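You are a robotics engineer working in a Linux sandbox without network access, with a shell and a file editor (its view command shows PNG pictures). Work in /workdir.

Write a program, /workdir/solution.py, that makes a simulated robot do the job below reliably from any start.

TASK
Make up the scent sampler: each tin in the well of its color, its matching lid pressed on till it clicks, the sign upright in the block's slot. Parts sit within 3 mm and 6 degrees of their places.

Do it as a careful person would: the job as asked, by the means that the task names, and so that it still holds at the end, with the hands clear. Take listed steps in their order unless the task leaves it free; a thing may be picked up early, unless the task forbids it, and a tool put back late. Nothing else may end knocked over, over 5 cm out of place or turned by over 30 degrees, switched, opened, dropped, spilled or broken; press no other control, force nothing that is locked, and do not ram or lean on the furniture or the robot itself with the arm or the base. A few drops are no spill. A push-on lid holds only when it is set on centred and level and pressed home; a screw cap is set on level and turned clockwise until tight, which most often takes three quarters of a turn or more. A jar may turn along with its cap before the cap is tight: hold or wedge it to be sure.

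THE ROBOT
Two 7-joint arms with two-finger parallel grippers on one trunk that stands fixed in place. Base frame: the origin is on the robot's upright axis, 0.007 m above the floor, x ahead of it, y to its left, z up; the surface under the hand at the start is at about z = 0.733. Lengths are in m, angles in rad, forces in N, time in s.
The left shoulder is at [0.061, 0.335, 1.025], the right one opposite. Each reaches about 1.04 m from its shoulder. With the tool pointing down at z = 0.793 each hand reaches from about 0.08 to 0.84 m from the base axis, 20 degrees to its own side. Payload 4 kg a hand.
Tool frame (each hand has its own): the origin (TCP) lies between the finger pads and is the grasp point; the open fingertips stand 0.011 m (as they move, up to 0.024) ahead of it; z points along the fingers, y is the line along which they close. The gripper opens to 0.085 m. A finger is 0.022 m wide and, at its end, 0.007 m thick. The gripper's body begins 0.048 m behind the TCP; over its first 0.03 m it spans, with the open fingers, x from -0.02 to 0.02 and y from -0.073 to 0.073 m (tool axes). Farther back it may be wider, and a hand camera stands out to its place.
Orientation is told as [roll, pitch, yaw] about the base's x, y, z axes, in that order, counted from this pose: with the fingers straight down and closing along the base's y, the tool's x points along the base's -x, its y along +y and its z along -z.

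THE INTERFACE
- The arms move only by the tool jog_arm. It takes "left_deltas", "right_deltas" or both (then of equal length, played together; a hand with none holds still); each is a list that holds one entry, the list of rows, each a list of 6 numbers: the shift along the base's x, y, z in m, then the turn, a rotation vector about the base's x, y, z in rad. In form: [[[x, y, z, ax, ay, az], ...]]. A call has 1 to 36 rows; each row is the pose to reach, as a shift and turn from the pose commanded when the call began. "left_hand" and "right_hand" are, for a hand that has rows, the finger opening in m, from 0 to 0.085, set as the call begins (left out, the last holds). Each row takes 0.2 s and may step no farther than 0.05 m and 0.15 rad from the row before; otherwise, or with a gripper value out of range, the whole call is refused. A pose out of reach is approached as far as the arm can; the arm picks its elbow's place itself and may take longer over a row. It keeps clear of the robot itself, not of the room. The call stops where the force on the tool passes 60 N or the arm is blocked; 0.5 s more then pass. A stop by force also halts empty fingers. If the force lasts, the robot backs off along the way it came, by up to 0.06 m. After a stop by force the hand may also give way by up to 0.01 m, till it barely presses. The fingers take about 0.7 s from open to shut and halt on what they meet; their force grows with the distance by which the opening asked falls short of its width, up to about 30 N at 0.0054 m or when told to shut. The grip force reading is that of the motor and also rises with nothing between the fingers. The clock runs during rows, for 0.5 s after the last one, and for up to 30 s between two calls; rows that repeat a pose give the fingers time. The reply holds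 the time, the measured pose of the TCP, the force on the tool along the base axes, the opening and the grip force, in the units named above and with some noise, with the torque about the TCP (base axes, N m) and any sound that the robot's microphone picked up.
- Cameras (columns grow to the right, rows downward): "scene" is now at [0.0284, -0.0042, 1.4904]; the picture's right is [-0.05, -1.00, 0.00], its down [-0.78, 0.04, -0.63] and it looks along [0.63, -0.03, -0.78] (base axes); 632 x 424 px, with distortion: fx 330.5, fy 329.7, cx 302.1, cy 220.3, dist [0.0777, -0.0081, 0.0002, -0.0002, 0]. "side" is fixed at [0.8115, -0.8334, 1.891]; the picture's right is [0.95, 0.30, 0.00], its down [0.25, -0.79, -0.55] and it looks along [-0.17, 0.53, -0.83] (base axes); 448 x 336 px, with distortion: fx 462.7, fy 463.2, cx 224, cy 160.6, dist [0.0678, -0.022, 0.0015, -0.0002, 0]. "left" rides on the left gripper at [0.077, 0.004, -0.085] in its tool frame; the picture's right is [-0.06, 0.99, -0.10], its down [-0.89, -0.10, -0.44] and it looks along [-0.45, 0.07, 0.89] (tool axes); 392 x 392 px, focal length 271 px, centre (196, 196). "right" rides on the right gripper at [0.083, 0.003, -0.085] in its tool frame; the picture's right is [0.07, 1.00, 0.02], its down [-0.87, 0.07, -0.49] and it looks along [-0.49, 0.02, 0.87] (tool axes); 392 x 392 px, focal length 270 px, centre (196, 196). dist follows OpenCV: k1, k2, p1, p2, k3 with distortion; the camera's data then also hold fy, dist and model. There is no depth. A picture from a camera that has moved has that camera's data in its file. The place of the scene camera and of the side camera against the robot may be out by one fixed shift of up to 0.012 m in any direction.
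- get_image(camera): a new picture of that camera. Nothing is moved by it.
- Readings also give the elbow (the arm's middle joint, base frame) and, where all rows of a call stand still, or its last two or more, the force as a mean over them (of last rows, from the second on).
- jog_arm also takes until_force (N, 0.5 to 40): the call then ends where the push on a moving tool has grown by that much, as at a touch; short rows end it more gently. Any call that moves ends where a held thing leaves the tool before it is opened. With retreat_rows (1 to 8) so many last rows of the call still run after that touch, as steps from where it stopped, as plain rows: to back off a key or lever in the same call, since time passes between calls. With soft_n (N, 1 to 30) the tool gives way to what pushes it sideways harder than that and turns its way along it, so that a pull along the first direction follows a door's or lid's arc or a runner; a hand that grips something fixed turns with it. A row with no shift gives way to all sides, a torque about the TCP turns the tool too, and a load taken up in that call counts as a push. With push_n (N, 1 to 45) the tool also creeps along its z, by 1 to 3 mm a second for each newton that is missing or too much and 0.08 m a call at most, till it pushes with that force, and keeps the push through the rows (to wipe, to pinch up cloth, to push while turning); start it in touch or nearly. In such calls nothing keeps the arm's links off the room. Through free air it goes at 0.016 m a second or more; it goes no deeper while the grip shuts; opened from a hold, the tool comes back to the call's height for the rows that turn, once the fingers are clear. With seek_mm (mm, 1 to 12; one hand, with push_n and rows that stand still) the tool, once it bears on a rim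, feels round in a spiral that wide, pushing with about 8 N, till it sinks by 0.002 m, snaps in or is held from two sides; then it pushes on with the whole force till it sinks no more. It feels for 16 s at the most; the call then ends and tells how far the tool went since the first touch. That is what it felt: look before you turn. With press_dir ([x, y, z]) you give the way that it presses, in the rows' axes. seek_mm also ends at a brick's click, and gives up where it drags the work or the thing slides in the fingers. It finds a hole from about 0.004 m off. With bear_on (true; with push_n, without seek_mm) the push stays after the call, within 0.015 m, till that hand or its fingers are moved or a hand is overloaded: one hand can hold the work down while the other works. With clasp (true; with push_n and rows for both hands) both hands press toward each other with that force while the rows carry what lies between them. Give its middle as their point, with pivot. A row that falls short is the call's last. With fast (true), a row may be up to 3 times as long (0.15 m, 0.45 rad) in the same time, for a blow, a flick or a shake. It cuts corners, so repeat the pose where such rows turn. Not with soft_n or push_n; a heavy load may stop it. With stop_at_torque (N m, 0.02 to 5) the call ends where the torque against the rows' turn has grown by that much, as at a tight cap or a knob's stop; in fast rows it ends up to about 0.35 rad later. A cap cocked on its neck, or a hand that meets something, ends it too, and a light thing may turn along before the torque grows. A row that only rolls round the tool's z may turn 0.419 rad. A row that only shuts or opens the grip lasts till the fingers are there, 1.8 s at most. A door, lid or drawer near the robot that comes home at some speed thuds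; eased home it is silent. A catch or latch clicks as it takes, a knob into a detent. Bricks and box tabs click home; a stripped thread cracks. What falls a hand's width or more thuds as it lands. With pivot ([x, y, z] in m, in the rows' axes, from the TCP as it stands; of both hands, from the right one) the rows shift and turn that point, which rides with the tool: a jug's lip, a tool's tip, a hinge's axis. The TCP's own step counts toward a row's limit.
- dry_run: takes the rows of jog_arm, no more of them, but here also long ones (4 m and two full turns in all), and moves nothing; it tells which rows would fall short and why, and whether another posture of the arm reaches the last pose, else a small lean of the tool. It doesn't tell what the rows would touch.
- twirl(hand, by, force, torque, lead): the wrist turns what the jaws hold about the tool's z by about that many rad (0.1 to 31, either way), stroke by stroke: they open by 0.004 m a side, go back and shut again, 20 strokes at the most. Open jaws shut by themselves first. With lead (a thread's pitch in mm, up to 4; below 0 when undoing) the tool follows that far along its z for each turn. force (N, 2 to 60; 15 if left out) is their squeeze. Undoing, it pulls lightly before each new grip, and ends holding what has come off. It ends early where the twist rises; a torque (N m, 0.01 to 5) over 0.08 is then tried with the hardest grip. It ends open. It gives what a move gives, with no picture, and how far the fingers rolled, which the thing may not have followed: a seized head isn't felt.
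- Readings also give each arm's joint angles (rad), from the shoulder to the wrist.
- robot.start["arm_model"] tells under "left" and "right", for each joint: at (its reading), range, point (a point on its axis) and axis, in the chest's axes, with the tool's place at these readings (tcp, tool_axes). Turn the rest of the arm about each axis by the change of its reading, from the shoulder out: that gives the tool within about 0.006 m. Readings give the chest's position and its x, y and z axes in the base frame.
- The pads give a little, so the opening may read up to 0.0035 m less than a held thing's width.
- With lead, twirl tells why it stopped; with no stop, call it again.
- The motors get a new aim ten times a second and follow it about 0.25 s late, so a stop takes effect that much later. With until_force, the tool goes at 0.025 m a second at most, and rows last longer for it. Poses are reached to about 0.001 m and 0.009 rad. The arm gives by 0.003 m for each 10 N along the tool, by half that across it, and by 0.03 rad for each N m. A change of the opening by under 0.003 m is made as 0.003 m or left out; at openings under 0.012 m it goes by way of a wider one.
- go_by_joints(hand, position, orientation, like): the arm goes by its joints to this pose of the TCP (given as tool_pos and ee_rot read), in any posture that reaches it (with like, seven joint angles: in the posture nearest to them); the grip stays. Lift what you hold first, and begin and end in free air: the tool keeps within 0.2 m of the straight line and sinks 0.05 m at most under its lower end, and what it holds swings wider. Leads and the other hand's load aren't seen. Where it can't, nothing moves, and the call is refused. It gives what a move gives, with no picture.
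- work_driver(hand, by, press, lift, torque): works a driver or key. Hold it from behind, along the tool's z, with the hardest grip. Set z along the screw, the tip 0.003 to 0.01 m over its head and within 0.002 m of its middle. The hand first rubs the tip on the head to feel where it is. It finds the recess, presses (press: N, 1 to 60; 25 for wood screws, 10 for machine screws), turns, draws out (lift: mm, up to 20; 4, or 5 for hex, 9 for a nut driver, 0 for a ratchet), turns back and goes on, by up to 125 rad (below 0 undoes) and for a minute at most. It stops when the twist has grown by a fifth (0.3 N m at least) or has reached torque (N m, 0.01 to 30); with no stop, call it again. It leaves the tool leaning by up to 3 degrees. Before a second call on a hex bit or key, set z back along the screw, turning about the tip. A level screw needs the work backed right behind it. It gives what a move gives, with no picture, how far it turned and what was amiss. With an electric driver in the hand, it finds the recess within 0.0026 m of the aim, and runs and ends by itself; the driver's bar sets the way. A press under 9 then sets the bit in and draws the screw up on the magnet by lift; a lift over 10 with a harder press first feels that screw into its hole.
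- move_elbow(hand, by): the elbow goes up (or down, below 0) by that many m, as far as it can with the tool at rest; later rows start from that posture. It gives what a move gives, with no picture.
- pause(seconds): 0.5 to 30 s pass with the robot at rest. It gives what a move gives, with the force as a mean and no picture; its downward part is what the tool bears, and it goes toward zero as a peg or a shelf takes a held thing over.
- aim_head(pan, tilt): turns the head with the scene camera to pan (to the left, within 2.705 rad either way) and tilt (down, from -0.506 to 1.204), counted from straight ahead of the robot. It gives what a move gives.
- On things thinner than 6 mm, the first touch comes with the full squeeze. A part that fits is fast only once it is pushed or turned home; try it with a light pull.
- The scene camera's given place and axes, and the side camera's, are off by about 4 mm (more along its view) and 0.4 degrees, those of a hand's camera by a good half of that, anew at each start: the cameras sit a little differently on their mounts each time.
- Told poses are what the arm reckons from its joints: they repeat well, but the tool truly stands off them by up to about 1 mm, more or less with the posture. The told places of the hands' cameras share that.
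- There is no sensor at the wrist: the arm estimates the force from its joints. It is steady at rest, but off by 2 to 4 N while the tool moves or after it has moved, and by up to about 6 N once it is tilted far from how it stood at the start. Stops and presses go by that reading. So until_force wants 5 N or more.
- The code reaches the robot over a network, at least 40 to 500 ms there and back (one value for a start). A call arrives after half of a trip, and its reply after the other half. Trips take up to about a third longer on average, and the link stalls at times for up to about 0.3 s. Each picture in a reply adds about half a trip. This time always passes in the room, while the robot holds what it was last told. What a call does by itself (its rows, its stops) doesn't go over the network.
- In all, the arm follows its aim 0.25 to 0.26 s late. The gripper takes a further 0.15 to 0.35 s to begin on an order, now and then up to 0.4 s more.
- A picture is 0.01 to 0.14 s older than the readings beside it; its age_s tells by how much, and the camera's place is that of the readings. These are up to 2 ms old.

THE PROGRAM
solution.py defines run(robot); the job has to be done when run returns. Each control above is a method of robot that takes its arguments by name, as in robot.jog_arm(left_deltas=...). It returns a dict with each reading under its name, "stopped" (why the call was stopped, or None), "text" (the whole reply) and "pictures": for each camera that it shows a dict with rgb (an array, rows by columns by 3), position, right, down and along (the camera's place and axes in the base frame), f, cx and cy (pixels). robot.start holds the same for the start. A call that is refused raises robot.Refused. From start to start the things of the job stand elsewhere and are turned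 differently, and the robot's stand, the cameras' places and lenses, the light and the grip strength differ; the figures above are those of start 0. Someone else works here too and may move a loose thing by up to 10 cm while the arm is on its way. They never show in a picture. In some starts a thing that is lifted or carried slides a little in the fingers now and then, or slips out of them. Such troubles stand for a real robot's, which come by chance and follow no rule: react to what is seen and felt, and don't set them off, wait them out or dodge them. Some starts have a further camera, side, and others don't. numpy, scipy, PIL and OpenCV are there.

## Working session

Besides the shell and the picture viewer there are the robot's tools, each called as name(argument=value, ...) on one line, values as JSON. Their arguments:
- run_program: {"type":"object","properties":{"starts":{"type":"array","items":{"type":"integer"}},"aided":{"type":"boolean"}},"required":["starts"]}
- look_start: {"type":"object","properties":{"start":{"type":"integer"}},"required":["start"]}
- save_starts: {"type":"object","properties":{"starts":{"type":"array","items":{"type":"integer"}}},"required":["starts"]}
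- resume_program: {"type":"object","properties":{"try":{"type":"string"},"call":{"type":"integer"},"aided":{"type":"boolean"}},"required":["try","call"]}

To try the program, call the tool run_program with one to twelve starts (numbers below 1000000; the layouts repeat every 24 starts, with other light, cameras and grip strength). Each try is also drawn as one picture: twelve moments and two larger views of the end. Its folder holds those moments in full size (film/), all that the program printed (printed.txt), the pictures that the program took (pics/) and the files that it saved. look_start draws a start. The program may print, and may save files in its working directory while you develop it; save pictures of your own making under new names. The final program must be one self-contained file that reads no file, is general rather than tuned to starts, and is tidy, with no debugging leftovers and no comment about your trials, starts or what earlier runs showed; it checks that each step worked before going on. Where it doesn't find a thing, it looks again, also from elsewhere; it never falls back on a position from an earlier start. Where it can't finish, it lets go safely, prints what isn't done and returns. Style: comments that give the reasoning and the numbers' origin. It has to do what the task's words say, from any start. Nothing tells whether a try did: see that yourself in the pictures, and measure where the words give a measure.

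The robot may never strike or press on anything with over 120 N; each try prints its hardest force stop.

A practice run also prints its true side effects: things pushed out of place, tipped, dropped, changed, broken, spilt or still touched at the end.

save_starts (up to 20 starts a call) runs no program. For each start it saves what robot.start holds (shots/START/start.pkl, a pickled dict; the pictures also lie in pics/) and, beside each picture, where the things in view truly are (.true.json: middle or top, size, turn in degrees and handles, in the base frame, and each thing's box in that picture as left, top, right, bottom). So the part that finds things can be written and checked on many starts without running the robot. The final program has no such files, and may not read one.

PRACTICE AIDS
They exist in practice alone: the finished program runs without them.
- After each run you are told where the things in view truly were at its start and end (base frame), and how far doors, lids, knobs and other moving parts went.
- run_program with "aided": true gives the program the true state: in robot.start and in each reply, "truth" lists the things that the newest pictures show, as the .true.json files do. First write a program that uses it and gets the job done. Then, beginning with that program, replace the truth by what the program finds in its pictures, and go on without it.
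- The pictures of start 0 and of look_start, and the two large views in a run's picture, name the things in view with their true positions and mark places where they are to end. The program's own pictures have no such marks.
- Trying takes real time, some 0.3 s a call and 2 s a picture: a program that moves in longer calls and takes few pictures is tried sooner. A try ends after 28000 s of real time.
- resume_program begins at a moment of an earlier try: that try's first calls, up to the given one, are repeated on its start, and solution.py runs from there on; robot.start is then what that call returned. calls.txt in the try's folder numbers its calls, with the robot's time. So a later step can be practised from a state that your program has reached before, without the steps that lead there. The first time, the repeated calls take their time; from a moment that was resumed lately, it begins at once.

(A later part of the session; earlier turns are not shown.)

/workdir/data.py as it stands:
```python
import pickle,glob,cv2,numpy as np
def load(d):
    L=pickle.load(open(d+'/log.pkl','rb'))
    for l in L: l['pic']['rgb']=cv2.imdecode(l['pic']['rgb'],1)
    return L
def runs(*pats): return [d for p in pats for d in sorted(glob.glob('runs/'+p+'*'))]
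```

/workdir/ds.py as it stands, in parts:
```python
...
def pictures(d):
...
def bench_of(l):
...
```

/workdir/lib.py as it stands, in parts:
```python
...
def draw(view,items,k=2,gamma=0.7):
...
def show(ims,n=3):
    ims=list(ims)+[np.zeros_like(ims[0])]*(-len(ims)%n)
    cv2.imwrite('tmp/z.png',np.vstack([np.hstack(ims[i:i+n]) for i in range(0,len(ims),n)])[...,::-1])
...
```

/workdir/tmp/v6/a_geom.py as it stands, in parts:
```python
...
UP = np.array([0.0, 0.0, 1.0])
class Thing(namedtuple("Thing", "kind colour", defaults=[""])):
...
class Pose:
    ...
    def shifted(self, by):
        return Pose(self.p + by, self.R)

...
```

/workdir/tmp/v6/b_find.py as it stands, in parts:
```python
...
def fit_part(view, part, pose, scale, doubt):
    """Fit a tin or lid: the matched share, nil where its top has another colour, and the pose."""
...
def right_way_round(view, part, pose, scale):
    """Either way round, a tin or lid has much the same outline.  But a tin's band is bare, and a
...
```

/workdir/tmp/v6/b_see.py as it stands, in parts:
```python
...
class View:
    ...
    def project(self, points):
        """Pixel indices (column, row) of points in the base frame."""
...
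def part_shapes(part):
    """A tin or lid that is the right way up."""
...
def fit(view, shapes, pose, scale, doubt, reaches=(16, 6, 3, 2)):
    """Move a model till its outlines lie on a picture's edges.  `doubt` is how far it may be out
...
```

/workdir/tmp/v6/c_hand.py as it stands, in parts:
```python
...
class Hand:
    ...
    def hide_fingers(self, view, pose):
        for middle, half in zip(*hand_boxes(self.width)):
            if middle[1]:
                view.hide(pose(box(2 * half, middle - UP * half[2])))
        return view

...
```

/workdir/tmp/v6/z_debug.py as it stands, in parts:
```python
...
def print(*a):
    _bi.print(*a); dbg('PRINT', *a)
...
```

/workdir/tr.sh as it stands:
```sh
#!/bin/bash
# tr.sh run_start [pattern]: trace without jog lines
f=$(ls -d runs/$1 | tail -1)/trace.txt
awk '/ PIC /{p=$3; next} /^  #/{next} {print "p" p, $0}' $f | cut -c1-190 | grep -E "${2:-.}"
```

run_program(starts=[71,72,76,78,85,92,58,66], aided=true)

```text
start 71: the program ran to its end; ended at 1023 s after 496 calls; force stops 0; side effects: sampler purple lid was dropped, not set down; picture: runs/022_start71/film.png
truly, at the start (base frame, m): sampler block middle [0.655, -0.17, 0.743], turned -98.0 degrees; purple tin candle middle [0.596, 0.106, 0.748], turned -24.0 degrees; green tin candle middle [0.535, -0.031, 0.748], turned 173.0 degrees; yellow tin candle middle [0.474, 0.052, 0.748], turned 177.0 degrees; pink tin candle middle [0.518, 0.159, 0.748], turned -58.0 degrees; blue tin candle middle [0.759, 0.066, 0.748], turned 134.0 degrees; sampler sign middle [0.754, -0.232, 0.778], turned 79.0 degrees; purple tin lid middle [0.791, -0.503, 0.737], turned 153.0 degrees; green tin lid middle [0.576, -0.383, 0.737], turned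 -104.0 degrees; yellow tin lid middle [0.558, -0.515, 0.737], turned 62.0 degrees; pink tin lid middle [0.477, -0.138, 0.737], turned 103.0 degrees; blue tin lid middle [0.776, -0.406, 0.737], turned -7.0 degrees
truly, at the end (base frame, m): sampler block middle [0.656, -0.17, 0.743], turned -98.0 degrees; purple tin candle middle [0.671, -0.044, 0.762], turned -16.0 degrees; green tin candle middle [0.663, -0.106, 0.762], turned 115.0 degrees; yellow tin candle middle [0.655, -0.17, 0.762], turned -177.0 degrees; pink tin candle middle [0.646, -0.233, 0.762], turned -51.0 degrees; blue tin candle middle [0.637, -0.297, 0.762], turned -174.0 degrees; sampler sign middle [0.698, -0.176, 0.785], turned 82.0 degrees; purple tin lid middle [0.806, -0.252, 0.737], turned 21.0 degrees; green tin lid middle [0.663, -0.106, 0.776], turned -81.0 degrees; yellow tin lid middle [0.655, -0.17, 0.776], turned 90.0 degrees; pink tin lid middle [0.646, -0.233, 0.776], turned -114.0 degrees; blue tin lid middle [0.637, -0.297, 0.776], turned 29.0 degrees
Trouble: DROP the green tin 0/5 at [-48, -126, 17] tilt 0
Trouble: DROP the purple lid 4/12 at [59, 159, 7] tilt 180
Trouble: the purple lid doesn't stay put
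Trouble: the purple lid doesn't stay put
Trouble: the purple lid doesn't stay put
Trouble: the purple lid doesn't stay put
Trouble: the purple lid doesn't stay put
Trouble: DROP the yellow lid 2/8 at [188, -9, 19] tilt 31
Trouble: DROP the pink lid 1/6 at [46, -62, 26] tilt 57
Trouble: the pink lid doesn't stay put
Not in place: the purple lid

start 72: the program ran to its end; ended at 800 s after 421 calls; force stops 0; side effects: none; picture: runs/022_start72/film.png
truly, at the start (base frame, m): sampler block middle [0.669, -0.144, 0.746], turned -89.0 degrees; purple tin candle middle [0.533, -0.023, 0.751], turned -149.0 degrees; green tin candle middle [0.688, 0.147, 0.751], turned -38.0 degrees; yellow tin candle middle [0.507, 0.134, 0.751], turned -55.0 degrees; pink tin candle middle [0.659, 0.303, 0.751], turned 25.0 degrees; blue tin candle middle [0.759, 0.087, 0.751], turned 55.0 degrees; sampler sign middle [0.834, -0.186, 0.782], turned 82.0 degrees; purple tin lid middle [0.464, -0.294, 0.739], turned 80.0 degrees; green tin lid middle [0.684, -0.434, 0.739], turned -75.0 degrees; yellow tin lid middle [0.621, -0.396, 0.739], turned 136.0 degrees; pink tin lid middle [0.623, -0.474, 0.739], turned 165.0 degrees; blue tin lid middle [0.779, -0.382, 0.739], turned 73.0 degrees
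truly, at the end (base frame, m): sampler block middle [0.669, -0.144, 0.746], turned -89.0 degrees; purple tin candle middle [0.666, -0.011, 0.765], turned -148.0 degrees; green tin candle middle [0.666, -0.077, 0.765], turned -96.0 degrees; yellow tin candle middle [0.668, -0.144, 0.765], turned -99.0 degrees; pink tin candle middle [0.669, -0.21, 0.765], turned -35.0 degrees; blue tin candle middle [0.669, -0.276, 0.765], turned 81.0 degrees; sampler sign middle [0.712, -0.144, 0.79], turned 91.0 degrees; purple tin lid middle [0.666, -0.011, 0.78], turned 75.0 degrees; green tin lid middle [0.666, -0.077, 0.78], turned -104.0 degrees; yellow tin lid middle [0.644, -0.141, 0.78], turned 144.0 degrees; pink tin lid middle [0.669, -0.21, 0.78], turned 179.0 degrees; blue tin lid middle [0.669, -0.276, 0.78], turned 59.0 degrees
Trouble: DROP the pink tin 2/12 at [-280, 96, 18] tilt 0
Trouble: DROP the blue tin 8/12 at [111, 44, 44] tilt 0
Trouble: DROP the purple lid 1/9 at [65, -123, 6] tilt 0
Trouble: DROP the yellow lid 4/7 at [-3, -25, 47] tilt 36
Trouble: the yellow lid is nowhere to be seen
Trouble: the yellow lid is nowhere to be seen
Trouble: the yellow lid is nowhere to be seen
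Trouble: the yellow lid is nowhere to be seen
Trouble: the yellow lid is nowhere to be seen
Not in place: the yellow lid

start 76: the program ran to its end; ended at 1046 s after 489 calls; force stops 0; side effects: none; picture: runs/022_start76/film.png
truly, at the start (base frame, m): sampler block middle [0.62, -0.101, 0.757], turned -106.0 degrees; purple tin candle middle [0.502, -0.121, 0.762], turned -75.0 degrees; green tin candle middle [0.444, 0.314, 0.762], turned -37.0 degrees; yellow tin candle middle [0.542, 0.277, 0.762], turned 56.0 degrees; pink tin candle middle [0.629, 0.207, 0.762], turned 152.0 degrees; blue tin candle middle [0.401, 0.13, 0.762], turned -130.0 degrees; sampler sign middle [0.764, -0.175, 0.793], turned 79.0 degrees; purple tin lid middle [0.786, -0.417, 0.75], turned 89.0 degrees; green tin lid middle [0.486, -0.2, 0.75], turned -142.0 degrees; yellow tin lid middle [0.486, -0.353, 0.75], turned -158.0 degrees; pink tin lid middle [0.617, -0.328, 0.75], turned 20.0 degrees; blue tin lid middle [0.33, -0.063, 0.75], turned -150.0 degrees; sign rest middle [0.764, -0.175, 0.754], turned -101.0 degrees
truly, at the end (base frame, m): sampler block middle [0.62, -0.101, 0.757], turned -106.0 degrees; purple tin candle middle [0.445, 0.04, 0.769], turned 134.0 degrees; green tin candle middle [0.637, -0.036, 0.776], turned -37.0 degrees; yellow tin candle middle [0.619, -0.1, 0.776], turned 86.0 degrees; pink tin candle middle [0.601, -0.164, 0.776], turned -72.0 degrees; blue tin candle middle [0.582, -0.229, 0.776], turned -131.0 degrees; sampler sign middle [0.663, -0.112, 0.801], turned 74.0 degrees; purple tin lid middle [0.786, -0.417, 0.75], turned 89.0 degrees; green tin lid middle [0.637, -0.036, 0.791], turned 150.0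 degrees; yellow tin lid middle [0.619, -0.1, 0.791], turned -178.0 degrees; pink tin lid middle [0.601, -0.164, 0.791], turned -21.0 degrees; blue tin lid middle [0.582, -0.229, 0.791], turned -151.0 degrees
Trouble: DROP the purple tin 1/5 at [-59, -143, 18] tilt 180
Trouble: the purple tin doesn't stay put
Trouble: the purple tin doesn't stay put
Trouble: the purple tin doesn't stay put
Trouble: the purple tin doesn't stay put
Trouble: the purple tin doesn't stay put
Trouble: DROP the pink tin 9/12 at [24, -219, 26] tilt 90
Trouble: the right arm stopped in row 2 (right hand): the held thing left the tool; the commanded pose is now the measured one
Trouble: DROP the green lid 0/5 at [43, -67, 24] tilt 46
Trouble: DROP the yellow lid 4/7 at [47, -27, 46] tilt 33
Trouble: DROP the pink lid 0/5 at [145, 35, 47] tilt 31
Not in place: the purple tin, the purple lid

start 78: the program ran to its end; ended at 559 s after 305 calls; force stops 0; side effects: none; picture: runs/022_start78/film.png
truly, at the start (base frame, m): sampler block middle [0.649, -0.096, 0.755], turned -104.0 degrees; purple tin candle middle [0.653, 0.325, 0.761], turned 80.0 degrees; green tin candle middle [0.403, 0.093, 0.761], turned -169.0 degrees; yellow tin candle middle [0.397, -0.072, 0.761], turned 93.0 degrees; pink tin candle middle [0.617, 0.131, 0.761], turned 10.0 degrees; blue tin candle middle [0.775, 0.21, 0.761], turned 117.0 degrees; sampler sign middle [0.768, -0.196, 0.792], turned 100.0 degrees; purple tin lid middle [0.487, -0.212, 0.748], turned -151.0 degrees; green tin lid middle [0.625, -0.394, 0.748], turned 20.0 degrees; yellow tin lid middle [0.635, -0.47, 0.748], turned 85.0 degrees; pink tin lid middle [0.348, -0.247, 0.748], turned 154.0 degrees; blue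 tin lid middle [0.515, -0.041, 0.748], turned -88.0 degrees; sign rest middle [0.768, -0.196, 0.752], turned -80.0 degrees
truly, at the end (base frame, m): sampler block middle [0.649, -0.096, 0.755], turned -104.0 degrees; purple tin candle middle [0.681, 0.036, 0.775], turned 80.0 degrees; green tin candle middle [0.665, -0.03, 0.775], turned -138.0 degrees; yellow tin candle middle [0.648, -0.095, 0.775], turned 124.0 degrees; pink tin candle middle [0.632, -0.161, 0.775], turned 49.0 degrees; blue tin candle middle [0.615, -0.227, 0.775], turned 12.0 degrees; sampler sign middle [0.693, -0.106, 0.8], turned 76.0 degrees; purple tin lid middle [0.681, 0.036, 0.79], turned -150.0 degrees; green tin lid middle [0.665, -0.03, 0.79], turned -146.0 degrees; yellow tin lid middle [0.648, -0.095, 0.79], turned 116.0 degrees; pink tin lid middle [0.632, -0.161, 0.79], turned 140.0 degrees; blue tin lid middle [0.615, -0.227, 0.79], turned -88.0 degrees
Trouble: DROP the pink tin 6/8 at [136, -2, 33] tilt 0
Trouble: DROP the green lid 9/10 at [-92, -38, 46] tilt 29
The sampler is made up.

start 85: the program ran to its end; ended at 1066 s after 576 calls; force stops 0; side effects: none; picture: runs/022_start85/film.png
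truly, at the start (base frame, m): sampler block middle [0.606, -0.167, 0.758], turned -90.0 degrees; purple tin candle middle [0.663, 0.217, 0.763], turned -53.0 degrees; green tin candle middle [0.35, 0.074, 0.763], turned 35.0 degrees; yellow tin candle middle [0.734, 0.035, 0.763], turned -54.0 degrees; pink tin candle middle [0.325, -0.021, 0.763], turned -164.0 degrees; blue tin candle middle [0.73, -0.029, 0.763], turned 20.0 degrees; sampler sign middle [0.765, -0.287, 0.794], turned -57.0 degrees; purple tin lid middle [0.566, -0.429, 0.752], turned -91.0 degrees; green tin lid middle [0.663, -0.545, 0.752], turned -134.0 degrees; yellow tin lid middle [0.385, -0.258, 0.752], turned 70.0 degrees; pink tin lid middle [0.693, -0.439, 0.752], turned 164.0 degrees; blue tin lid middle [0.424, -0.12, 0.752], turned 167.0 degrees
truly, at the end (base frame, m): sampler block middle [0.606, -0.167, 0.758], turned -90.0 degrees; purple tin candle middle [0.606, -0.036, 0.777], turned -47.0 degrees; green tin candle middle [0.605, -0.101, 0.777], turned 80.0 degrees; yellow tin candle middle [0.604, -0.167, 0.777], turned -40.0 degrees; pink tin candle middle [0.604, -0.233, 0.777], turned -71.0 degrees; blue tin candle middle [0.604, -0.298, 0.777], turned 29.0 degrees; sampler sign middle [0.649, -0.168, 0.802], turned -90.0 degrees; purple tin lid middle [0.606, -0.036, 0.792], turned 139.0 degrees; green tin lid middle [0.605, -0.101, 0.792], turned -95.0 degrees; yellow tin lid middle [0.571, -0.157, 0.79], turned 106.0 degrees; pink tin lid middle [0.604, -0.233, 0.792], turned 179.0 degrees; blue tin lid middle [0.604, -0.298, 0.792], turned 173.0 degrees
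Trouble: DROP the purple tin 1/7 at [-270, 37, 18] tilt 0
Trouble: DROP the pink tin 0/9 at [-85, -199, 18] tilt 0
Trouble: DROP the blue tin 6/9 at [151, -18, 44] tilt 0
Trouble: DROP the purple lid 9/11 at [-269, 4, 7] tilt 180
Trouble: DROP the green lid 9/11 at [-43, -29, 46] tilt 32
Trouble: DROP the yellow lid 5/8 at [-9, -36, 45] tilt 32
Trouble: the yellow lid is nowhere to be seen
Trouble: the yellow lid is nowhere to be seen
Trouble: the yellow lid is nowhere to be seen
Trouble: the yellow lid is nowhere to be seen
Trouble: the yellow lid is nowhere to be seen
Trouble: DROP the pink lid 3/6 at [49, 24, 46] tilt 33
Not in place: the yellow lid

start 92: the program ran to its end; ended at 1273 s after 604 calls; force stops 0; side effects: none; picture: runs/022_start92/film.png
truly, at the start (base frame, m): sampler block middle [0.642, -0.227, 0.757], turned -102.0 degrees; purple tin candle middle [0.611, 0.135, 0.762], turned -101.0 degrees; green tin candle middle [0.719, -0.013, 0.762], turned 137.0 degrees; yellow tin candle middle [0.734, 0.056, 0.762], turned -6.0 degrees; pink tin candle middle [0.513, -0.087, 0.762], turned 162.0 degrees; blue tin candle middle [0.517, 0.029, 0.762], turned -84.0 degrees; sampler sign middle [0.748, -0.28, 0.794], turned 83.0 degrees; purple tin lid middle [0.726, -0.544, 0.75], turned -125.0 degrees; green tin lid middle [0.589, -0.599, 0.75], turned 108.0 degrees; yellow tin lid middle [0.47, -0.195, 0.75], turned 117.0 degrees; pink tin lid middle [0.518, -0.586, 0.75], turned 152.0 degrees; blue tin lid middle [0.455, -0.344, 0.75], turned -102.0 degrees; sign rest middle [0.748, -0.28, 0.754], turned -97.0 degrees
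truly, at the end (base frame, m): sampler block middle [0.642, -0.227, 0.757], turned -102.0 degrees; purple tin candle middle [0.67, -0.091, 0.777], turned -114.0 degrees; green tin candle middle [0.655, -0.159, 0.777], turned 171.0 degrees; yellow tin candle middle [0.64, -0.226, 0.777], turned -27.0 degrees; pink tin candle middle [0.626, -0.295, 0.777], turned 130.0 degrees; blue tin candle middle [0.611, -0.363, 0.777], turned -82.0 degrees; sampler sign middle [0.686, -0.236, 0.803], turned 78.0 degrees; purple tin lid middle [0.67, -0.091, 0.792], turned -91.0 degrees; green tin lid middle [0.655, -0.159, 0.792], turned 151.0 degrees; yellow tin lid middle [0.64, -0.226, 0.792], turned 119.0 degrees; pink tin lid middle [0.626, -0.295, 0.792], turned 174.0 degrees; blue tin lid middle [0.611, -0.363, 0.792], turned -66.0 degrees
Trouble: the yellow tin doesn't stay put
Trouble: the yellow tin doesn't sit right
Trouble: DROP the pink tin 6/7 at [105, 19, 46] tilt 0
Trouble: DROP the purple lid 3/11 at [106, 75, 32] tilt 172
Trouble: the purple lid doesn't stay put
Trouble: the purple lid doesn't stay put
Trouble: DROP the pink lid 3/7 at [152, -23, 49] tilt 35
Trouble: the pink lid sits askew in the fingers
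Trouble: DROP the blue lid 2/3 at [238, -30, 7] tilt 180
Trouble: neither hand can bring the blue lid to its place
The sampler is made up.

start 58: the program ran to its end; ended at 1577 s after 655 calls; force stops 0; side effects: none; picture: runs/022_start58/film.png
truly, at the start (base frame, m): sampler block middle [0.662, 0.073, 0.762], turned -90.0 degrees; purple tin candle middle [0.759, 0.397, 0.768], turned 125.0 degrees; green tin candle middle [0.524, 0.329, 0.768], turned 8.0 degrees; yellow tin candle middle [0.451, 0.194, 0.768], turned -140.0 degrees; pink tin candle middle [0.489, -0.081, 0.768], turned 53.0 degrees; blue tin candle middle [0.547, 0.223, 0.768], turned -126.0 degrees; sampler sign middle [0.782, 0.032, 0.8], turned 85.0 degrees; purple tin lid middle [0.636, -0.23, 0.755], turned -109.0 degrees; green tin lid middle [0.876, -0.142, 0.755], turned 33.0 degrees; yellow tin lid middle [0.518, 0.083, 0.755], turned -24.0 degrees; pink tin lid middle [0.73, -0.239, 0.755], turned 77.0 degrees; blue tin lid middle [0.622, -0.357, 0.755], turned 147.0 degrees; sign rest middle [0.782, 0.032, 0.759], turned -95.0 degrees
truly, at the end (base frame, m): sampler block middle [0.662, 0.074, 0.762], turned -90.0 degrees; purple tin candle middle [0.661, 0.213, 0.783], turned 129.0 degrees; green tin candle middle [0.661, 0.143, 0.783], turned -1.0 degrees; yellow tin candle middle [0.661, 0.074, 0.783], turned 14.0 degrees; pink tin candle middle [0.66, 0.004, 0.783], turned 53.0 degrees; blue tin candle middle [0.66, -0.065, 0.783], turned -156.0 degrees; sampler sign middle [0.708, 0.073, 0.808], turned 90.0 degrees; purple tin lid middle [0.661, 0.213, 0.798], turned -79.0 degrees; green tin lid middle [0.661, 0.143, 0.798],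 turned 62.0 degrees; yellow tin lid middle [0.661, 0.074, 0.798], turned 67.0 degrees; pink tin lid middle [0.63, -0.005, 0.797], turned 94.0 degrees; blue tin lid middle [0.66, -0.065, 0.798], turned 177.0 degrees
Trouble: DROP the purple tin 0/6 at [-256, 74, 19] tilt 0
Trouble: DROP the green tin 4/6 at [-43, -26, 46] tilt 0
Trouble: DROP the yellow tin 2/5 at [7, -97, 19] tilt 180
Trouble: row 1 steps farther than a row can; nothing moved
Trouble: the yellow tin doesn't stay put
Trouble: the yellow tin doesn't stay put
Trouble: DROP the purple lid 2/12 at [135, 27, 48] tilt 34
Trouble: DROP the yellow lid 1/6 at [15, -70, 29] tilt 90
Trouble: DROP the pink lid 4/6 at [79, -31, 48] tilt 33
Trouble: the pink lid is nowhere to be seen
Trouble: the pink lid is nowhere to be seen
Trouble: the pink lid is nowhere to be seen
Trouble: the pink lid is nowhere to be seen
Trouble: the pink lid is nowhere to be seen
Not in place: the pink lid

start 66: the program ran to its end; ended at 537 s after 293 calls; force stops 0; side effects: none; picture: runs/022_start66/film.png
truly, at the start (base frame, m): sampler block middle [0.66, -0.027, 0.746], turned -100.0 degrees; purple tin candle middle [0.418, -0.042, 0.751], turned -132.0 degrees; green tin candle middle [0.452, 0.043, 0.751], turned -69.0 degrees; yellow tin candle middle [0.525, 0.324, 0.751], turned -84.0 degrees; pink tin candle middle [0.726, 0.276, 0.751], turned -68.0 degrees; blue tin candle middle [0.698, 0.199, 0.751], turned -156.0 degrees; sampler sign middle [0.799, -0.046, 0.782], turned 73.0 degrees; purple tin lid middle [0.505, -0.173, 0.739], turned 115.0 degrees; green tin lid middle [0.565, -0.436, 0.739], turned -38.0 degrees; yellow tin lid middle [0.756, -0.347, 0.739], turned 158.0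 degrees; pink tin lid middle [0.869, -0.247, 0.739], turned 69.0 degrees; blue tin lid middle [0.612, -0.27, 0.739], turned -17.0 degrees
truly, at the end (base frame, m): sampler block middle [0.66, -0.027, 0.746], turned -100.0 degrees; purple tin candle middle [0.682, 0.106, 0.765], turned -126.0 degrees; green tin candle middle [0.67, 0.04, 0.765], turned -38.0 degrees; yellow tin candle middle [0.658, -0.026, 0.765], turned -80.0 degrees; pink tin candle middle [0.52, 0.12, 0.751], turned 133.0 degrees; blue tin candle middle [0.635, -0.158, 0.765], turned 179.0 degrees; sampler sign middle [0.703, -0.034, 0.79], turned 80.0 degrees; purple tin lid middle [0.682, 0.106, 0.78], turned 150.0 degrees; green tin lid middle [0.67, 0.04, 0.78], turned -3.0 degrees; yellow tin lid middle [0.658, -0.026, 0.78], turned 162.0 degrees; pink tin lid middle [0.869, -0.247, 0.739], turned 69.0 degrees; blue tin lid middle [0.635, -0.158, 0.78], turned -11.0 degrees
Trouble: DROP the pink tin 4/13 at [-180, 26, 97] tilt 0
Trouble: row 1 steps farther than a row can; nothing moved
Trouble: row 1 steps farther than a row can; nothing moved
Trouble: row 1 steps farther than a row can; nothing moved
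Trouble: row 1 steps farther than a row can; nothing moved
Trouble: row 1 steps farther than a row can; nothing moved
Trouble: DROP the blue tin 6/11 at [70, 2, 43] tilt 67
Not in place: the pink tin, the pink lid
```

```bash
cd /workdir && ./tr.sh 022_start92 | sed -n '1,200p' | grep -n -A45 'PLAN the yellow tin' | head -75 | cut -c1-170; echo ======; grep -n -B22 -A3 'row 1 steps' runs/022_start66/trace.txt | head -60 | cut -c1-230
```

```text
36:p10 PLAN the yellow tin right 2.98 [0.0, 20.0, -105.0] [0.0, 20.0, -117.0] True
37-p11 MOVED 0
38-p11 FALLEN [(0.12, 180), (-0.01, 154), (-0.16, 130)]
39-p11 SEEN the yellow tin [-0.335, 2.325, 37.765] 180.0 ERR [-0.4, 2.0, 0.1] tilt 0
40:p11 PLAN the yellow tin right 17.24 [-0.0, 60.0, 150.0] [0.0, -30.0, -40.0] False
41-p12 MOVED 0
42-p12 FALLEN [(0.21, 180), (0.12, 3), (0.11, 4), (-0.05, 39)]
43-p12 SEEN the yellow tin [-0.205, -1.52, 0.0] 180.0 ERR [-0.6, 0.5, 0.1] tilt 0
44-p12 FIND the yellow tin
45-p13 MOVED 0
46-p13 FALLEN [(0.23, 89), (0.23, 89), (0.23, 90), (0.05, 90)]
47:p13 PLAN the yellow tin right 7.91 [0.0, -30.0, -40.0] [0.0, 60.0, 160.0] False
48-p14 MOVED 0
49-p14 FALLEN [(0.16, 89), (0.15, 88), (0.14, 89), (0.12, 89)]
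50-p14 SEEN the yellow tin [3.13, -2.057, -2.479] 89.276 ERR [2.1, -0.0, -2.2] tilt 90
51:p14 PLAN the yellow tin right 6.44 [-0.0, 59.0, 140.0] [0.0, -30.0, -57.0] True
52-p15 MOVED 0
53-p15 FALLEN [(0.04, 90), (0.04, 89), (0.03, 90), (0.0, 91)]
54-p15 FIND the yellow tin
55-p16 MOVED 0
56-p16 FALLEN [(0.23, 90), (0.23, 89), (0.23, 89), (0.05, 180)]
57:p16 PLAN the yellow tin right 7.97 [0.0, -30.0, -40.0] [0.0, 60.0, 160.0] False
58-p17 MOVED 0
59-p17 FALLEN [(0.16, 89), (0.15, 89), (0.11, 89), (0.11, 89)]
60-p17 SEEN the yellow tin [2.803, -0.162, -2.716] 89.292 ERR [2.0, -0.1, -2.4] tilt 90
61:p17 PLAN the yellow tin right 6.37 [-0.0, 59.0, 141.0] [0.0, -30.0, -57.0] True
62-p18 MOVED 0
63-p18 FALLEN [(0.03, 89), (0.03, 90), (0.02, 90), (-0.01, 91)]
64-p18 FIND the yellow tin
65-p19 MOVED 0
66-p19 FALLEN [(0.27, 89), (0.27, 89), (0.26, 90), (0.08, 74)]
67:p19 PLAN the yellow tin right 6.14 [0.0, 60.0, 141.0] [0.0, -30.0, 78.0] True
68-p20 MOVED 0
69-p20 FALLEN [(0.05, 90), (0.05, 89), (0.03, 90), (0.01, 91)]
70-p20 FIND the yellow tin
71-p21 MOVED 0
72-p21 FALLEN [(0.25, 90), (0.25, 89), (0.25, 89), (0.09, 164)]
73:p21 PLAN the yellow tin right 7.97 [0.0, -30.0, -40.0] [0.0, 60.0, 160.0] False
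74-p22 MOVED 0
75-p22 FALLEN [(0.11, 89), (0.11, 89), (0.11, 89), (0.07, 89)]
76-p22 SEEN the yellow tin [2.572, -0.724, -2.593] 89.323 ERR [2.1, -0.5, -2.3] tilt 90
77-p22 PRINT Trouble: the yellow tin doesn't stay put
78-p22 FIND the yellow tin
79-p23 MOVED 0
80-p23 FALLEN [(0.16, 89), (0.15, 89), (0.06, 90), (0.02, 180)]
81:p23 PLAN the yellow tin right 8.41 [0.0, -30.0, -40.0] [0.0, 60.0, 160.0] False
82-p24 MOVED 0
83-p24 FALLEN [(0.18, 89), (0.17, 88), (0.12, 89), (0.11, 89)]
84-p24 SEEN the yellow tin [2.915, -2.275, -2.622] 89.28 ERR [1.9, -0.0, -2.3] tilt 90
85:p24 PLAN the yellow tin right 6.95 [0.0, 59.0, 140.0] [0.0, -30.0, -57.0] True
86-p25 MOVED 0
87-p25 FALLEN [(0.05, 89), (0.05, 90), (0.03, 90), (0.01, 91)]
88-p25 FIND the yellow tin
89-p26 MOVED 0
90-p26 FALLEN [(0.27, 90), (0.26, 89), (0.26, 89), (0.22, 89)]
91:p26 PLAN the yellow tin right 6.73 [-0.0, 60.0, 140.0] [0.0, -30.0, 78.0] True
92-p27 MOVED 0
93-p27 FALLEN [(0.03, 90), (0.03, 89), (0.01, 90), (-0.01, 91)]
94-p27 FIND the yellow tin
95-p28 MOVED 0
96-p28 FALLEN [(0.26, 89), (0.26, 90), (0.26, 89), (0.08, 180)]
97:p28 PLAN the yellow tin right 6.64 [0.0, 60.0, 142.0] [0.0, -30.0, 78.0] True
98-p29 MOVED 0
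99-p29 FALLEN [(0.04, 90), (0.04, 89), (-0.0, 91), (-0.0, 91)]
100-p29 FIND the yellow tin
101-p30 MOVED 0
102-p30 FALLEN [(0.25, 90), (0.25, 89), (0.25, 89), (0.08, 164)]
103:p30 PLAN the yellow tin right 8.47 [0.0, -30.0, -40.0] [0.0, 60.0, 160.0] False
104-p31 MOVED 0
105-p31 FALLEN [(0.13, 89), (0.13, 89), (0.12, 89), (0.12, 89)]
106-p31 SEEN the yellow tin [3.634, -0.152, -2.606] 89.407 ERR [2.7, -0.1, -2.4] tilt 90
107:p31 PLAN the yellow tin right 6.96 [1.0, 59.0, 142.0] [0.0, -30.0, -57.0] True
108-p32 MOVED 0
109-p32 FALLEN [(0.19, 90), (0.04, 89), (0.03, 90), (0.02, 90)]
110-p32 SEEN the yellow tin [-2.481, -0.79, -1.271] 90.138 ERR [0.5, -0.6, -3.9] tilt 90
======
186-  #110 PIC 25 left picture<look<look<approach
187-MOVED 0
188-FALLEN [(0.4, 90), (0.4, 89), (0.39, 89), (0.39, 89)]
189-SEEN the pink tin [0.308, -0.198, 0.0] 90.0 ERR [0.2, -0.2, -0.1] tilt 90
190-PLAN the pink tin left 8.45 [0.0, -30.0, -99.0] [0.0, 60.0, -100.0] False
191-  #111 l 214.4 1 {'left_hand': 0.0639} [0.5418, 0.1466, 0.8211] [-0.005, -0.522, -1.731] F [0.8, -1.3, 0.9] w 0.064 0.0 j [0.2, 1.6, -0.9]
192-  #112 PIC 26 left picture<look<look<approach
193-MOVED 0
194-FALLEN [(0.4, 89), (0.4, 90), (0.39, 89), (0.39, 89)]
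195-SEEN the pink tin [0.08, 0.138, 0.0] 90.0 ERR [0.3, -0.1, -0.1] tilt 90
196-  #113 l 222.2 11 {'until_force': 8} [0.5417, 0.1467, 0.766] [-0.005, -0.523, -1.732] F [1.8, -1.3, 1.9] w 0.064 0.2 j [0.2, 1.6, -0.8]
197-  #114 l 223.9 1 {'left_hand': 0.0} [0.5415, 0.1466, 0.7664] [0.002, -0.522, -1.735] F [2.6, -0.6, 2.0] w 0.049 34.5 j [0.2, 1.6, -0.8]
198-  #115 l 225.7 6  [0.5416, 0.1466, 0.8017] [0.002, -0.522, -1.735] F [1.9, 0.3, -1.8] w 0.049 34.4 j [0.2, 1.6, -0.8]
199-  #116 l 226.8 2  [0.5409, 0.1465, 0.8575] [0.0, -0.522, -1.735] F [2.0, -0.7, -0.1] w 0.049 34.0 j [0.3, 1.6, -0.9]
200-  #117 l 229.8 12  [0.5183, 0.1116, 0.8552] [0.007, 1.047, -1.74] F [-0.5, 0.0, -1.6] w 0.049 34.5 j [0.9, 1.1, -2.0]
201-  #118 l 230.8 2  [0.5184, 0.1117, 0.7884] [0.007, 1.047, -1.738] F [-2.1, -1.3, 0.0] w 0.049 34.8 j [0.9, 1.1, -2.1]
202-  #119 l 233.6 11 {'until_force': 7} [0.5189, 0.1114, 0.7579] [0.006, 1.047, -1.74] F [-2.6, -0.2, -1.2] w 0.049 34.6 j [0.8, 1.0, -2.1]
203-  #120 l 235.1 9 {'until_force': 7} [0.5189, 0.1112, 0.7578] [0.007, 1.047, -1.74] F [-2.2, -0.7, 0.1] w 0.049 34.7 j [0.8, 1.0, -2.1] stopped in row 4 (left hand): touch
204-  #121 l 236.3 1 {'left_hand': 0.0639} [0.5189, 0.1113, 0.7578] [0.007, 1.047, -1.74] F [-2.2, -0.9, -0.1] w 0.064 0.1 j [0.8, 1.0, -2.1]
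205-  #122 l 237.7 4  [0.5181, 0.1114, 0.8031] [0.007, 1.046, -1.74] F [-1.1, -0.9, -3.8] w 0.064 0.0 j [0.9, 1.1, -2.1]
206-PLAN the pink tin right 0.81 [0.0, 0.0, -175.0] [0.0, -0.0, -145.0] True
207-  #123 l 238.9 1  [0.5185, 0.111, 0.8261] [0.007, 1.047, -1.738] F [-1.7, 0.0, -3.3] w 0.064 0.1 j [0.9, 1.1, -2.1]
208:PRINT Trouble: row 1 steps farther than a row can; nothing moved
209-  #124 l 240.4 4  [0.5185, 0.1115, 0.8717] [0.007, 1.045, -1.74] F [-3.0, -0.1, -2.0] w 0.064 0.0 j [0.9, 1.1, -2.0]
210-PLAN the pink tin right 0.81 [0.0, 0.0, -175.0] [0.0, -0.0, -145.0] True
211:PRINT Trouble: row 1 steps farther than a row can; nothing moved
212-PLAN the pink tin right 0.81 [0.0, 0.0, -175.0] [0.0, -0.0, -145.0] True
213:PRINT Trouble: row 1 steps farther than a row can; nothing moved
214-PLAN the pink tin right 0.81 [0.0, 0.0, -175.0] [0.0, -0.0, -145.0] True
215:PRINT Trouble: row 1 steps farther than a row can; nothing moved
216-PLAN the pink tin right 0.81 [0.0, 0.0, -175.0] [0.0, -0.0, -145.0] True
217:PRINT Trouble: row 1 steps farther than a row can; nothing moved
218-PLAN the blue tin left 1.82 [0.0, 10.0, -105.0] [0.0, 10.0, 170.0] True
219-  #125 l 244.8 7 {'left_hand': 0.0639} [0.6979, 0.1982, 0.8265] [0.0, 0.173, -1.831] F [-0.6, 1.1, -1.2] w 0.064 0.0 j [0.5, 0.9, -1.4]
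220-  #126 PIC 27 left picture<look<look<approach
```

```bash
cd /workdir && cat sheet.py && python3 sheet.py 022_start92:11,12,15,16 && ./tr.sh 022_start71 | grep -A32 'DROP the purple lid' | cut -c1-150; echo; ./tr.sh 022_start76 | grep -A32 'DROP the purple tin' | cut -c1-150
```

```text
import pickle,sys,numpy as np,glob,cv2
from PIL import Image,ImageDraw
items=[]
for a in sys.argv[1:]:
    r,ii=a.split(':'); d='runs/'+r; L=pickle.load(open(d+'/log.pkl','rb'))
    items+=[(r,int(i),L[int(i)]) for i in ii.split(',')]
n=min(4,len(items)); W=Image.new('RGB',(392*n,392*((len(items)+n-1)//n)))
for k,(r,i,l) in enumerate(items):
    m=Image.fromarray(cv2.imdecode(l['pic']['rgb'],1))
    if m.size[0]==632: m=m.crop((120,0,512,392))
    ImageDraw.Draw(m).text((3,3),f"{r}:{i} {l['cam']} {l['tag']}",fill=(255,0,0)); W.paste(m,(392*(k%n),392*(k//n)))
W.save('tmp/z.png')
p28 PRINT Trouble: DROP the purple lid 4/12 at [59, 159, 7] tilt 180
p28 PLAN the purple lid right 1.42 [0.0, 5.0, 165.0] [0.0, 5.0, 127.0] True
p29 MOVED 0
p29 FALLEN []
p29 FIND the purple lid
p30 MOVED 0
p30 FALLEN []
p31 SEARCH block [0.661, -0.172, 0.731] -1.71 0.944
p31 SEARCH leaflet [0.883, -0.064, 0.731] -1.71 0.936
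p31 SEARCH rest [0.76, -0.235, 0.731] -1.815 0.931
p32 PADS left [0.809, -0.039, -3.063] 0.96
p33 MOVED 0
p33 FALLEN []
p34 MOVED 0
p34 FALLEN []
p35 MOVED 0
p35 FALLEN []
p36 MOVED 0
p36 FALLEN []
p37 MOVED 0
p37 FALLEN []
p38 MOVED 0
p38 FALLEN [(0.14, 180), (0.12, 169), (0.08, 165), (0.07, 60)]
p38 PLAN the purple lid left 23.56 [-0.0, 60.0, 165.0] [0.0, -30.0, -140.0] False
p39 MOVED 0
p39 FALLEN [(0.07, 180), (0.02, 179), (0.02, 179), (0.02, 177)]
p39 FIND the purple lid
p40 UNMOVED 0.382
p40 MOVED 0.382
p40 FALLEN [(0.11, 0), (0.1, 0)]
p40 PLAN the purple lid left 1.58 [0.0, -5.0, 45.0] [0.0, -5.0, 37.0] True
p41 MOVED 0
p41 FALLEN [(0.01, 2)]

p5 PRINT Trouble: DROP the purple tin 1/5 at [-59, -143, 18] tilt 180
p5 PLAN the purple tin left 0.77 [0.0, -0.0, 180.0] [0.0, -0.0, 179.0] True
p6 PADS left [-2.556, -0.479, 0.848] 0.971
p7 MOVED 0
p7 FALLEN [(0.09, 178), (0.07, 89), (0.06, 90), (0.01, 89)]
p7 FIND the purple tin
p8 MOVED 0
p8 FALLEN [(0.33, 180), (0.18, 152), (0.18, 152), (0.17, 39)]
p8 PLAN the purple tin left 17.37 [0.0, 60.0, -120.0] [0.0, -30.0, -140.0] False
p9 MOVED 0
p9 FALLEN [(0.21, 180), (0.06, 20), (0.06, 20), (0.06, 22)]
p9 SEEN the purple tin [-1.23, -0.972, 0.0] 180.0 ERR [-0.9, -1.0, 0.5] tilt 180
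p9 PLAN the purple tin left 17.29 [0.0, 60.0, -120.0] [0.0, -30.0, -120.0] False
p10 MOVED 0
p10 FALLEN [(0.21, 180), (0.04, 21), (0.04, 21), (0.03, 21)]
p10 SEEN the purple tin [0.157, 0.062, 0.0] 180.0 ERR [-0.7, -0.9, 0.5] tilt 180
p10 FIND the purple tin
p11 MOVED 0
p11 FALLEN [(0.4, 89), (0.4, 89), (0.4, 89), (0.39, 90)]
p11 PLAN the purple tin left 6.34 [0.0, 60.0, -120.0] [0.0, -30.0, -121.0] True
p12 MOVED 0
p12 FALLEN [(0.19, 89), (0.19, 90), (0.18, 89)]
p12 SEEN the purple tin [-13.506, -24.85, 0.0] 90.0 ERR [3.5, 7.1, 0.3] tilt 90
p12 PLAN the purple tin left 7.48 [-0.0, 60.0, 60.0] [0.0, -30.0, -121.0] True
p13 MOVED 0
p13 FALLEN [(0.25, 89), (0.25, 89), (0.25, 89), (0.25, 89)]
p13 SEEN the purple tin [14.448, 23.89, 0.0] 90.0 ERR [-0.9, -0.9, 0.3] tilt 90
p13 PLAN the purple tin left 6.57 [-0.0, 60.0, -121.0] [0.0, -30.0, 74.0] True
p14 MOVED 0
p14 FALLEN [(0.21, 89), (0.19, 91)]
p14 SEEN the purple tin [-14.592, -24.465, 0.0] 90.0 ERR [3.4, 6.5, 0.3] tilt 90
p14 PLAN the purple tin left 7.61 [-0.0, 60.0, 59.0] [0.0, -30.0, -121.0] True
p15 MOVED 0
```

View /workdir/tmp/z.png

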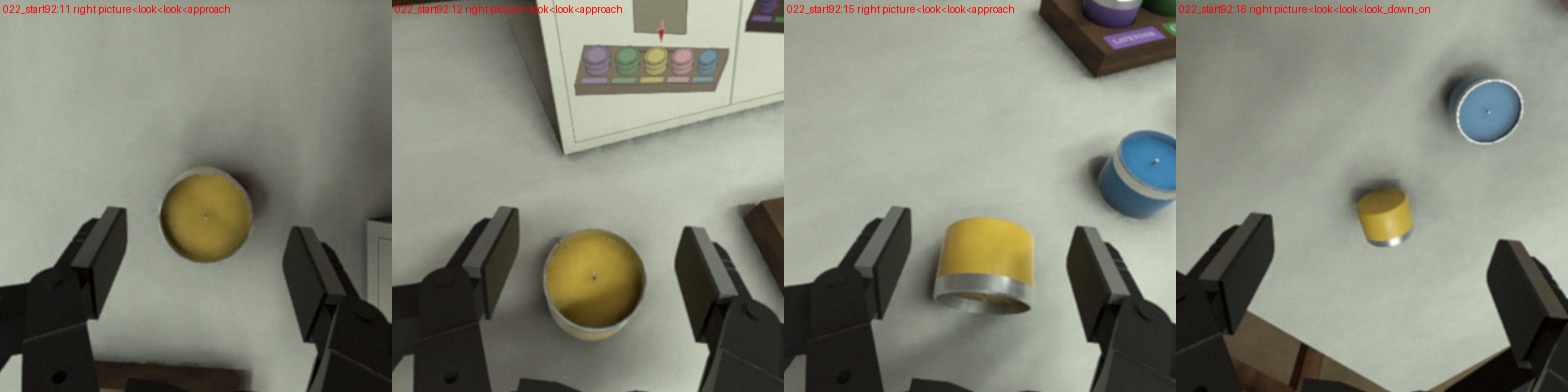

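```bash
cd /workdir && cat t_reg2.py && cat lib.py | head -60
```

```text
import sys,os,lib,time
from ds import *
from multiprocessing import Pool
def one(d):
    out=[]; rng=np.random.default_rng(0)
    if not os.path.exists(d+'/log.pkl'): return out
    for i,l,h,pose,mk in pictures(d):
        if 'sampler block' not in l['T'] or 'sight_seat' in l['tag'] or i>70: continue
        v=h.hide_fingers(mk(),pose); b0=bench_of(l); tag=d[5:]+f':{i}'
        parts=[p for p in b0.things if p.kind in RADIUS]
        if any(l['T'][NAME(p)]['tilt']>8 for p in parts): continue
        for p in parts:
            b=bench_of(l); tp=b.things[p]; vis=v.sees(v.project(b.hull(p))).mean()*(v.camera.inverse()(tp.p)[2]>0)
            near=np.linalg.norm((tp.p-pose.p)[:2])<.04
            if p.kind=='tin' and Thing('lid',p.colour) in b.done or p in b.done and not near: continue
            if not(near or vis==0 and rng.random()<.5 or 0<vis and rng.random()<.3): continue
            if 'leaflet' in l['T']: t=l['T']['leaflet']; b.things[THE_LEAFLET]=true_pose(t)@Pose(np.array([0,-t['size'][1]/2,0]))
            for q in parts: b.things[q]=b.things[q].shifted(np.r_[rng.normal(size=2)*(.001 if q in b.done else .003),0])
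            b.done.discard(p); log=[]; lib.dbg=lambda *a: log.append(a)
            ok=b.locate(v.copy(),p); q=b.things[p]; e=np.linalg.norm(q.p-tp.p)*1e3
            out.append(('near' if near else 'out' if vis==0 else 'in' if vis>.95 else 'part', 'none' if not ok else 'ok' if e<4 and q.tilt<.1 else 'rough' if e<15 and q.tilt<.1 else 'tilted' if e<60 else 'false',tag,str(p),round(e),round(np.degrees(q.tilt)),round(vis,2),np.round(log[0][1],2),log[-1][1][:2] if len(log)>1 else ''))
    return out
R=sum(Pool(2).map(one,runs(*sys.argv[1:]),1),[])
print(sorted(Counter(r[:2] for r in R).items())); n=Counter()
for r in R:
    if r[1] in('tilted','false') or r[0]=='near' and r[1]!='ok':
        n[r[:2]]+=1
        if n[r[:2]]<9: print(*r)
from data import *
for f in ('a_geom','b_see','b_find','c_hand','d_bench','e_plan','f_job'): exec(open(f'src/{f}.py').read())
np.set_printoptions(precision=2,suppress=True,linewidth=200)
def hand_of(l): s=l['state']; return Pose(np.array(s[l['cam']+'_tool_pos']),turn(*s[l['cam']+'_ee_rot']))
def true_pose(t): return Pose(np.r_[t['centre'][:2],t['foot_top_z'][0]],turn(yaw=np.radians(t['yaw'])))
def draw(view,items,k=2,gamma=0.7):
    im=cv2.resize((255*(view.picture['rgb']/255.)**gamma).astype(np.uint8),None,fx=k,fy=k,interpolation=cv2.INTER_CUBIC)
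    for shapes,pose,scale in items:
        P,N,sh,m,_=scan_model(view,shapes,pose,scale,2)
        if not len(P): continue
        f,o=best_edges(sh,m,2)
        for u,ff,oo in zip(view.project(pose(P*scale)),f,o):
            cv2.circle(im,tuple(np.round((u+0.5)*k-0.5).astype(int).tolist()),1,(0,255,0) if ff and abs(oo)<1.2 else (255,0,0),-1)
    return im
def show(ims,n=3):
    ims=list(ims)+[np.zeros_like(ims[0])]*(-len(ims)%n)
    cv2.imwrite('tmp/z.png',np.vstack([np.hstack(ims[i:i+n]) for i in range(0,len(ims),n)])[...,::-1])
def dbg(*a): pass
```

```bash
cd /workdir && cat ds.py && cat > t_y.py <<'E'
import lib
from ds import *
ims=[]
for i,l,h,pose,mk in pictures('runs/022_start92'):
    if i not in(11,12): continue
    v=h.hide_fingers(mk(),pose); b=bench_of(l); p=Thing('tin','yellow'); tp=b.things[p]
    for off in ((0,0,0),(0.003,0,0),(0,.003,0),(-.003,-.003,0)):
        sh,q=fit_part(v,p,tp.shifted(np.array(off)),b.scale,(0.005,0.005,0,0,0,0,0)); print(i,round(sh,2),(q.p-tp.p)*1e3,right_way_round(v,p,q,b.scale), b.scale, [round(fit(v,[s],q,b.scale,(1e-5,0,0,0,0,0,0),(2,))[2],2) for s in part_shapes(p)])
    c=v.project(tp(UP*.036)).astype(int)*5
    ims.append(draw(v,[(part_shapes(p),q,b.scale)],5)[c[1]-300:c[1]+300,c[0]-300:c[0]+300])
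show(ims,2)
E
python3 t_y.py; grep -h UNMOVED runs/022*/trace.txt | awk '{print $2}' | sort -n | head -30 | tr '\n' ' '; grep MEASURE runs/022_start92/trace.txt
```

```text
# dataset helper: per run, calibrated hands and truth-based bench
from lib import *
import re,os
NAME=lambda p:{'tin': f'{p.colour} tin candle', 'lid': f'{p.colour} tin lid', 'sign': 'sampler sign'}[p.kind]
class FakeHand(Hand):
    def __init__(s,side): s.side=side; s.mount=None
def pictures(d):
    L=load(d); H={}
    pads={}
    for ln in open(d+'/trace.txt'):
        if ln.startswith('PADS') and float(ln.split()[-1])>0.6: pads[ln.split()[1]]=np.array(eval(re.search(r'\[.*\]',ln).group()))/1e3
    for i,l in enumerate(L):
        c=l['cam']
        if c=='scene' or c not in pads: continue
        h=H.setdefault(c,FakeHand(c)); h.reply=l['state']
        if 'calibrat' in l['tag']:
            rel=[hand_of(m).inverse()@camera_pose(m['pic']) for m in L if m['cam']==c]
            h.bracket=Pose(np.median([r.p for r in rel],0),Rotation.from_matrix([r.R for r in rel]).mean().as_matrix())
            h.mount=Pose(-pads[c])@h.bracket; h.white=table_white(l['pic']['rgb']); continue
        pose=camera_pose(l['pic'])@h.bracket.inverse()
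        yield i,l,h,pose,(lambda l=l,h=h,pose=pose: View(l['pic'],pose@h.mount,h.white))
def bench_of(l):
    T=l['T']; b=Bench(); blk=T['sampler block']; b.scale=max(blk['size'][:2])/BLOCK[0]; b.things[THE_BLOCK]=true_pose(blk); b.table=b.things[THE_BLOCK].p[2]
    b.wells=list(COLOURS); b.measured=True
    for k in RADIUS:
        for c in COLOURS:
            p=Thing(k,c)
            if NAME(p) in T:
                b.things[p]=true_pose(T[NAME(p)])
                if np.linalg.norm(b.things[p].p-b.seat(p).p)<0.0035: b.done.add(p)
    return b
11 0.48 [-0.15  0.47  0.  ] True 1.052325581395349 [np.float64(1.0), np.float64(0.19), np.float64(0.0)]
11 0.48 [-0.17  0.47  0.  ] True 1.052325581395349 [np.float64(1.0), np.float64(0.18), np.float64(0.0)]
11 0.47 [-0.18  0.46  0.  ] True 1.052325581395349 [np.float64(1.0), np.float64(0.18), np.float64(0.0)]
11 0.48 [-0.16  0.46  0.  ] True 1.052325581395349 [np.float64(1.0), np.float64(0.19), np.float64(0.0)]
12 0.48 [-0.43 -0.31  0.  ] True 1.052325581395349 [np.float64(0.85), np.float64(0.32), np.float64(0.0)]
12 0.46 [-0.4  -0.31  0.  ] True 1.052325581395349 [np.float64(0.86), np.float64(0.29), np.float64(0.0)]
12 0.46 [-0.42 -0.31  0.  ] True 1.052325581395349 [np.float64(0.85), np.float64(0.3), np.float64(0.0)]
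12 0.47 [-0.41 -0.3   0.  ] True 1.052325581395349 [np.float64(0.85), np.float64(0.3), np.float64(0.0)]
0.382 0.389 0.417 0.424 0.437 0.444 0.445 0.451 0.458 0.462 0.463 0.466 0.472 0.472 0.476 0.477 0.479 0.479 0.48 0.482 0.482 0.486 0.494 0.497 0.497 0.498 0.5 0.5 0.5 0.507 MEASURE [0.643, -0.228, 0.743] -1.787 1.049 0.915 ['purple', 'green', 'yellow', 'pink', 'blue'] [0.648, -0.236, 0.74] 1.058
```

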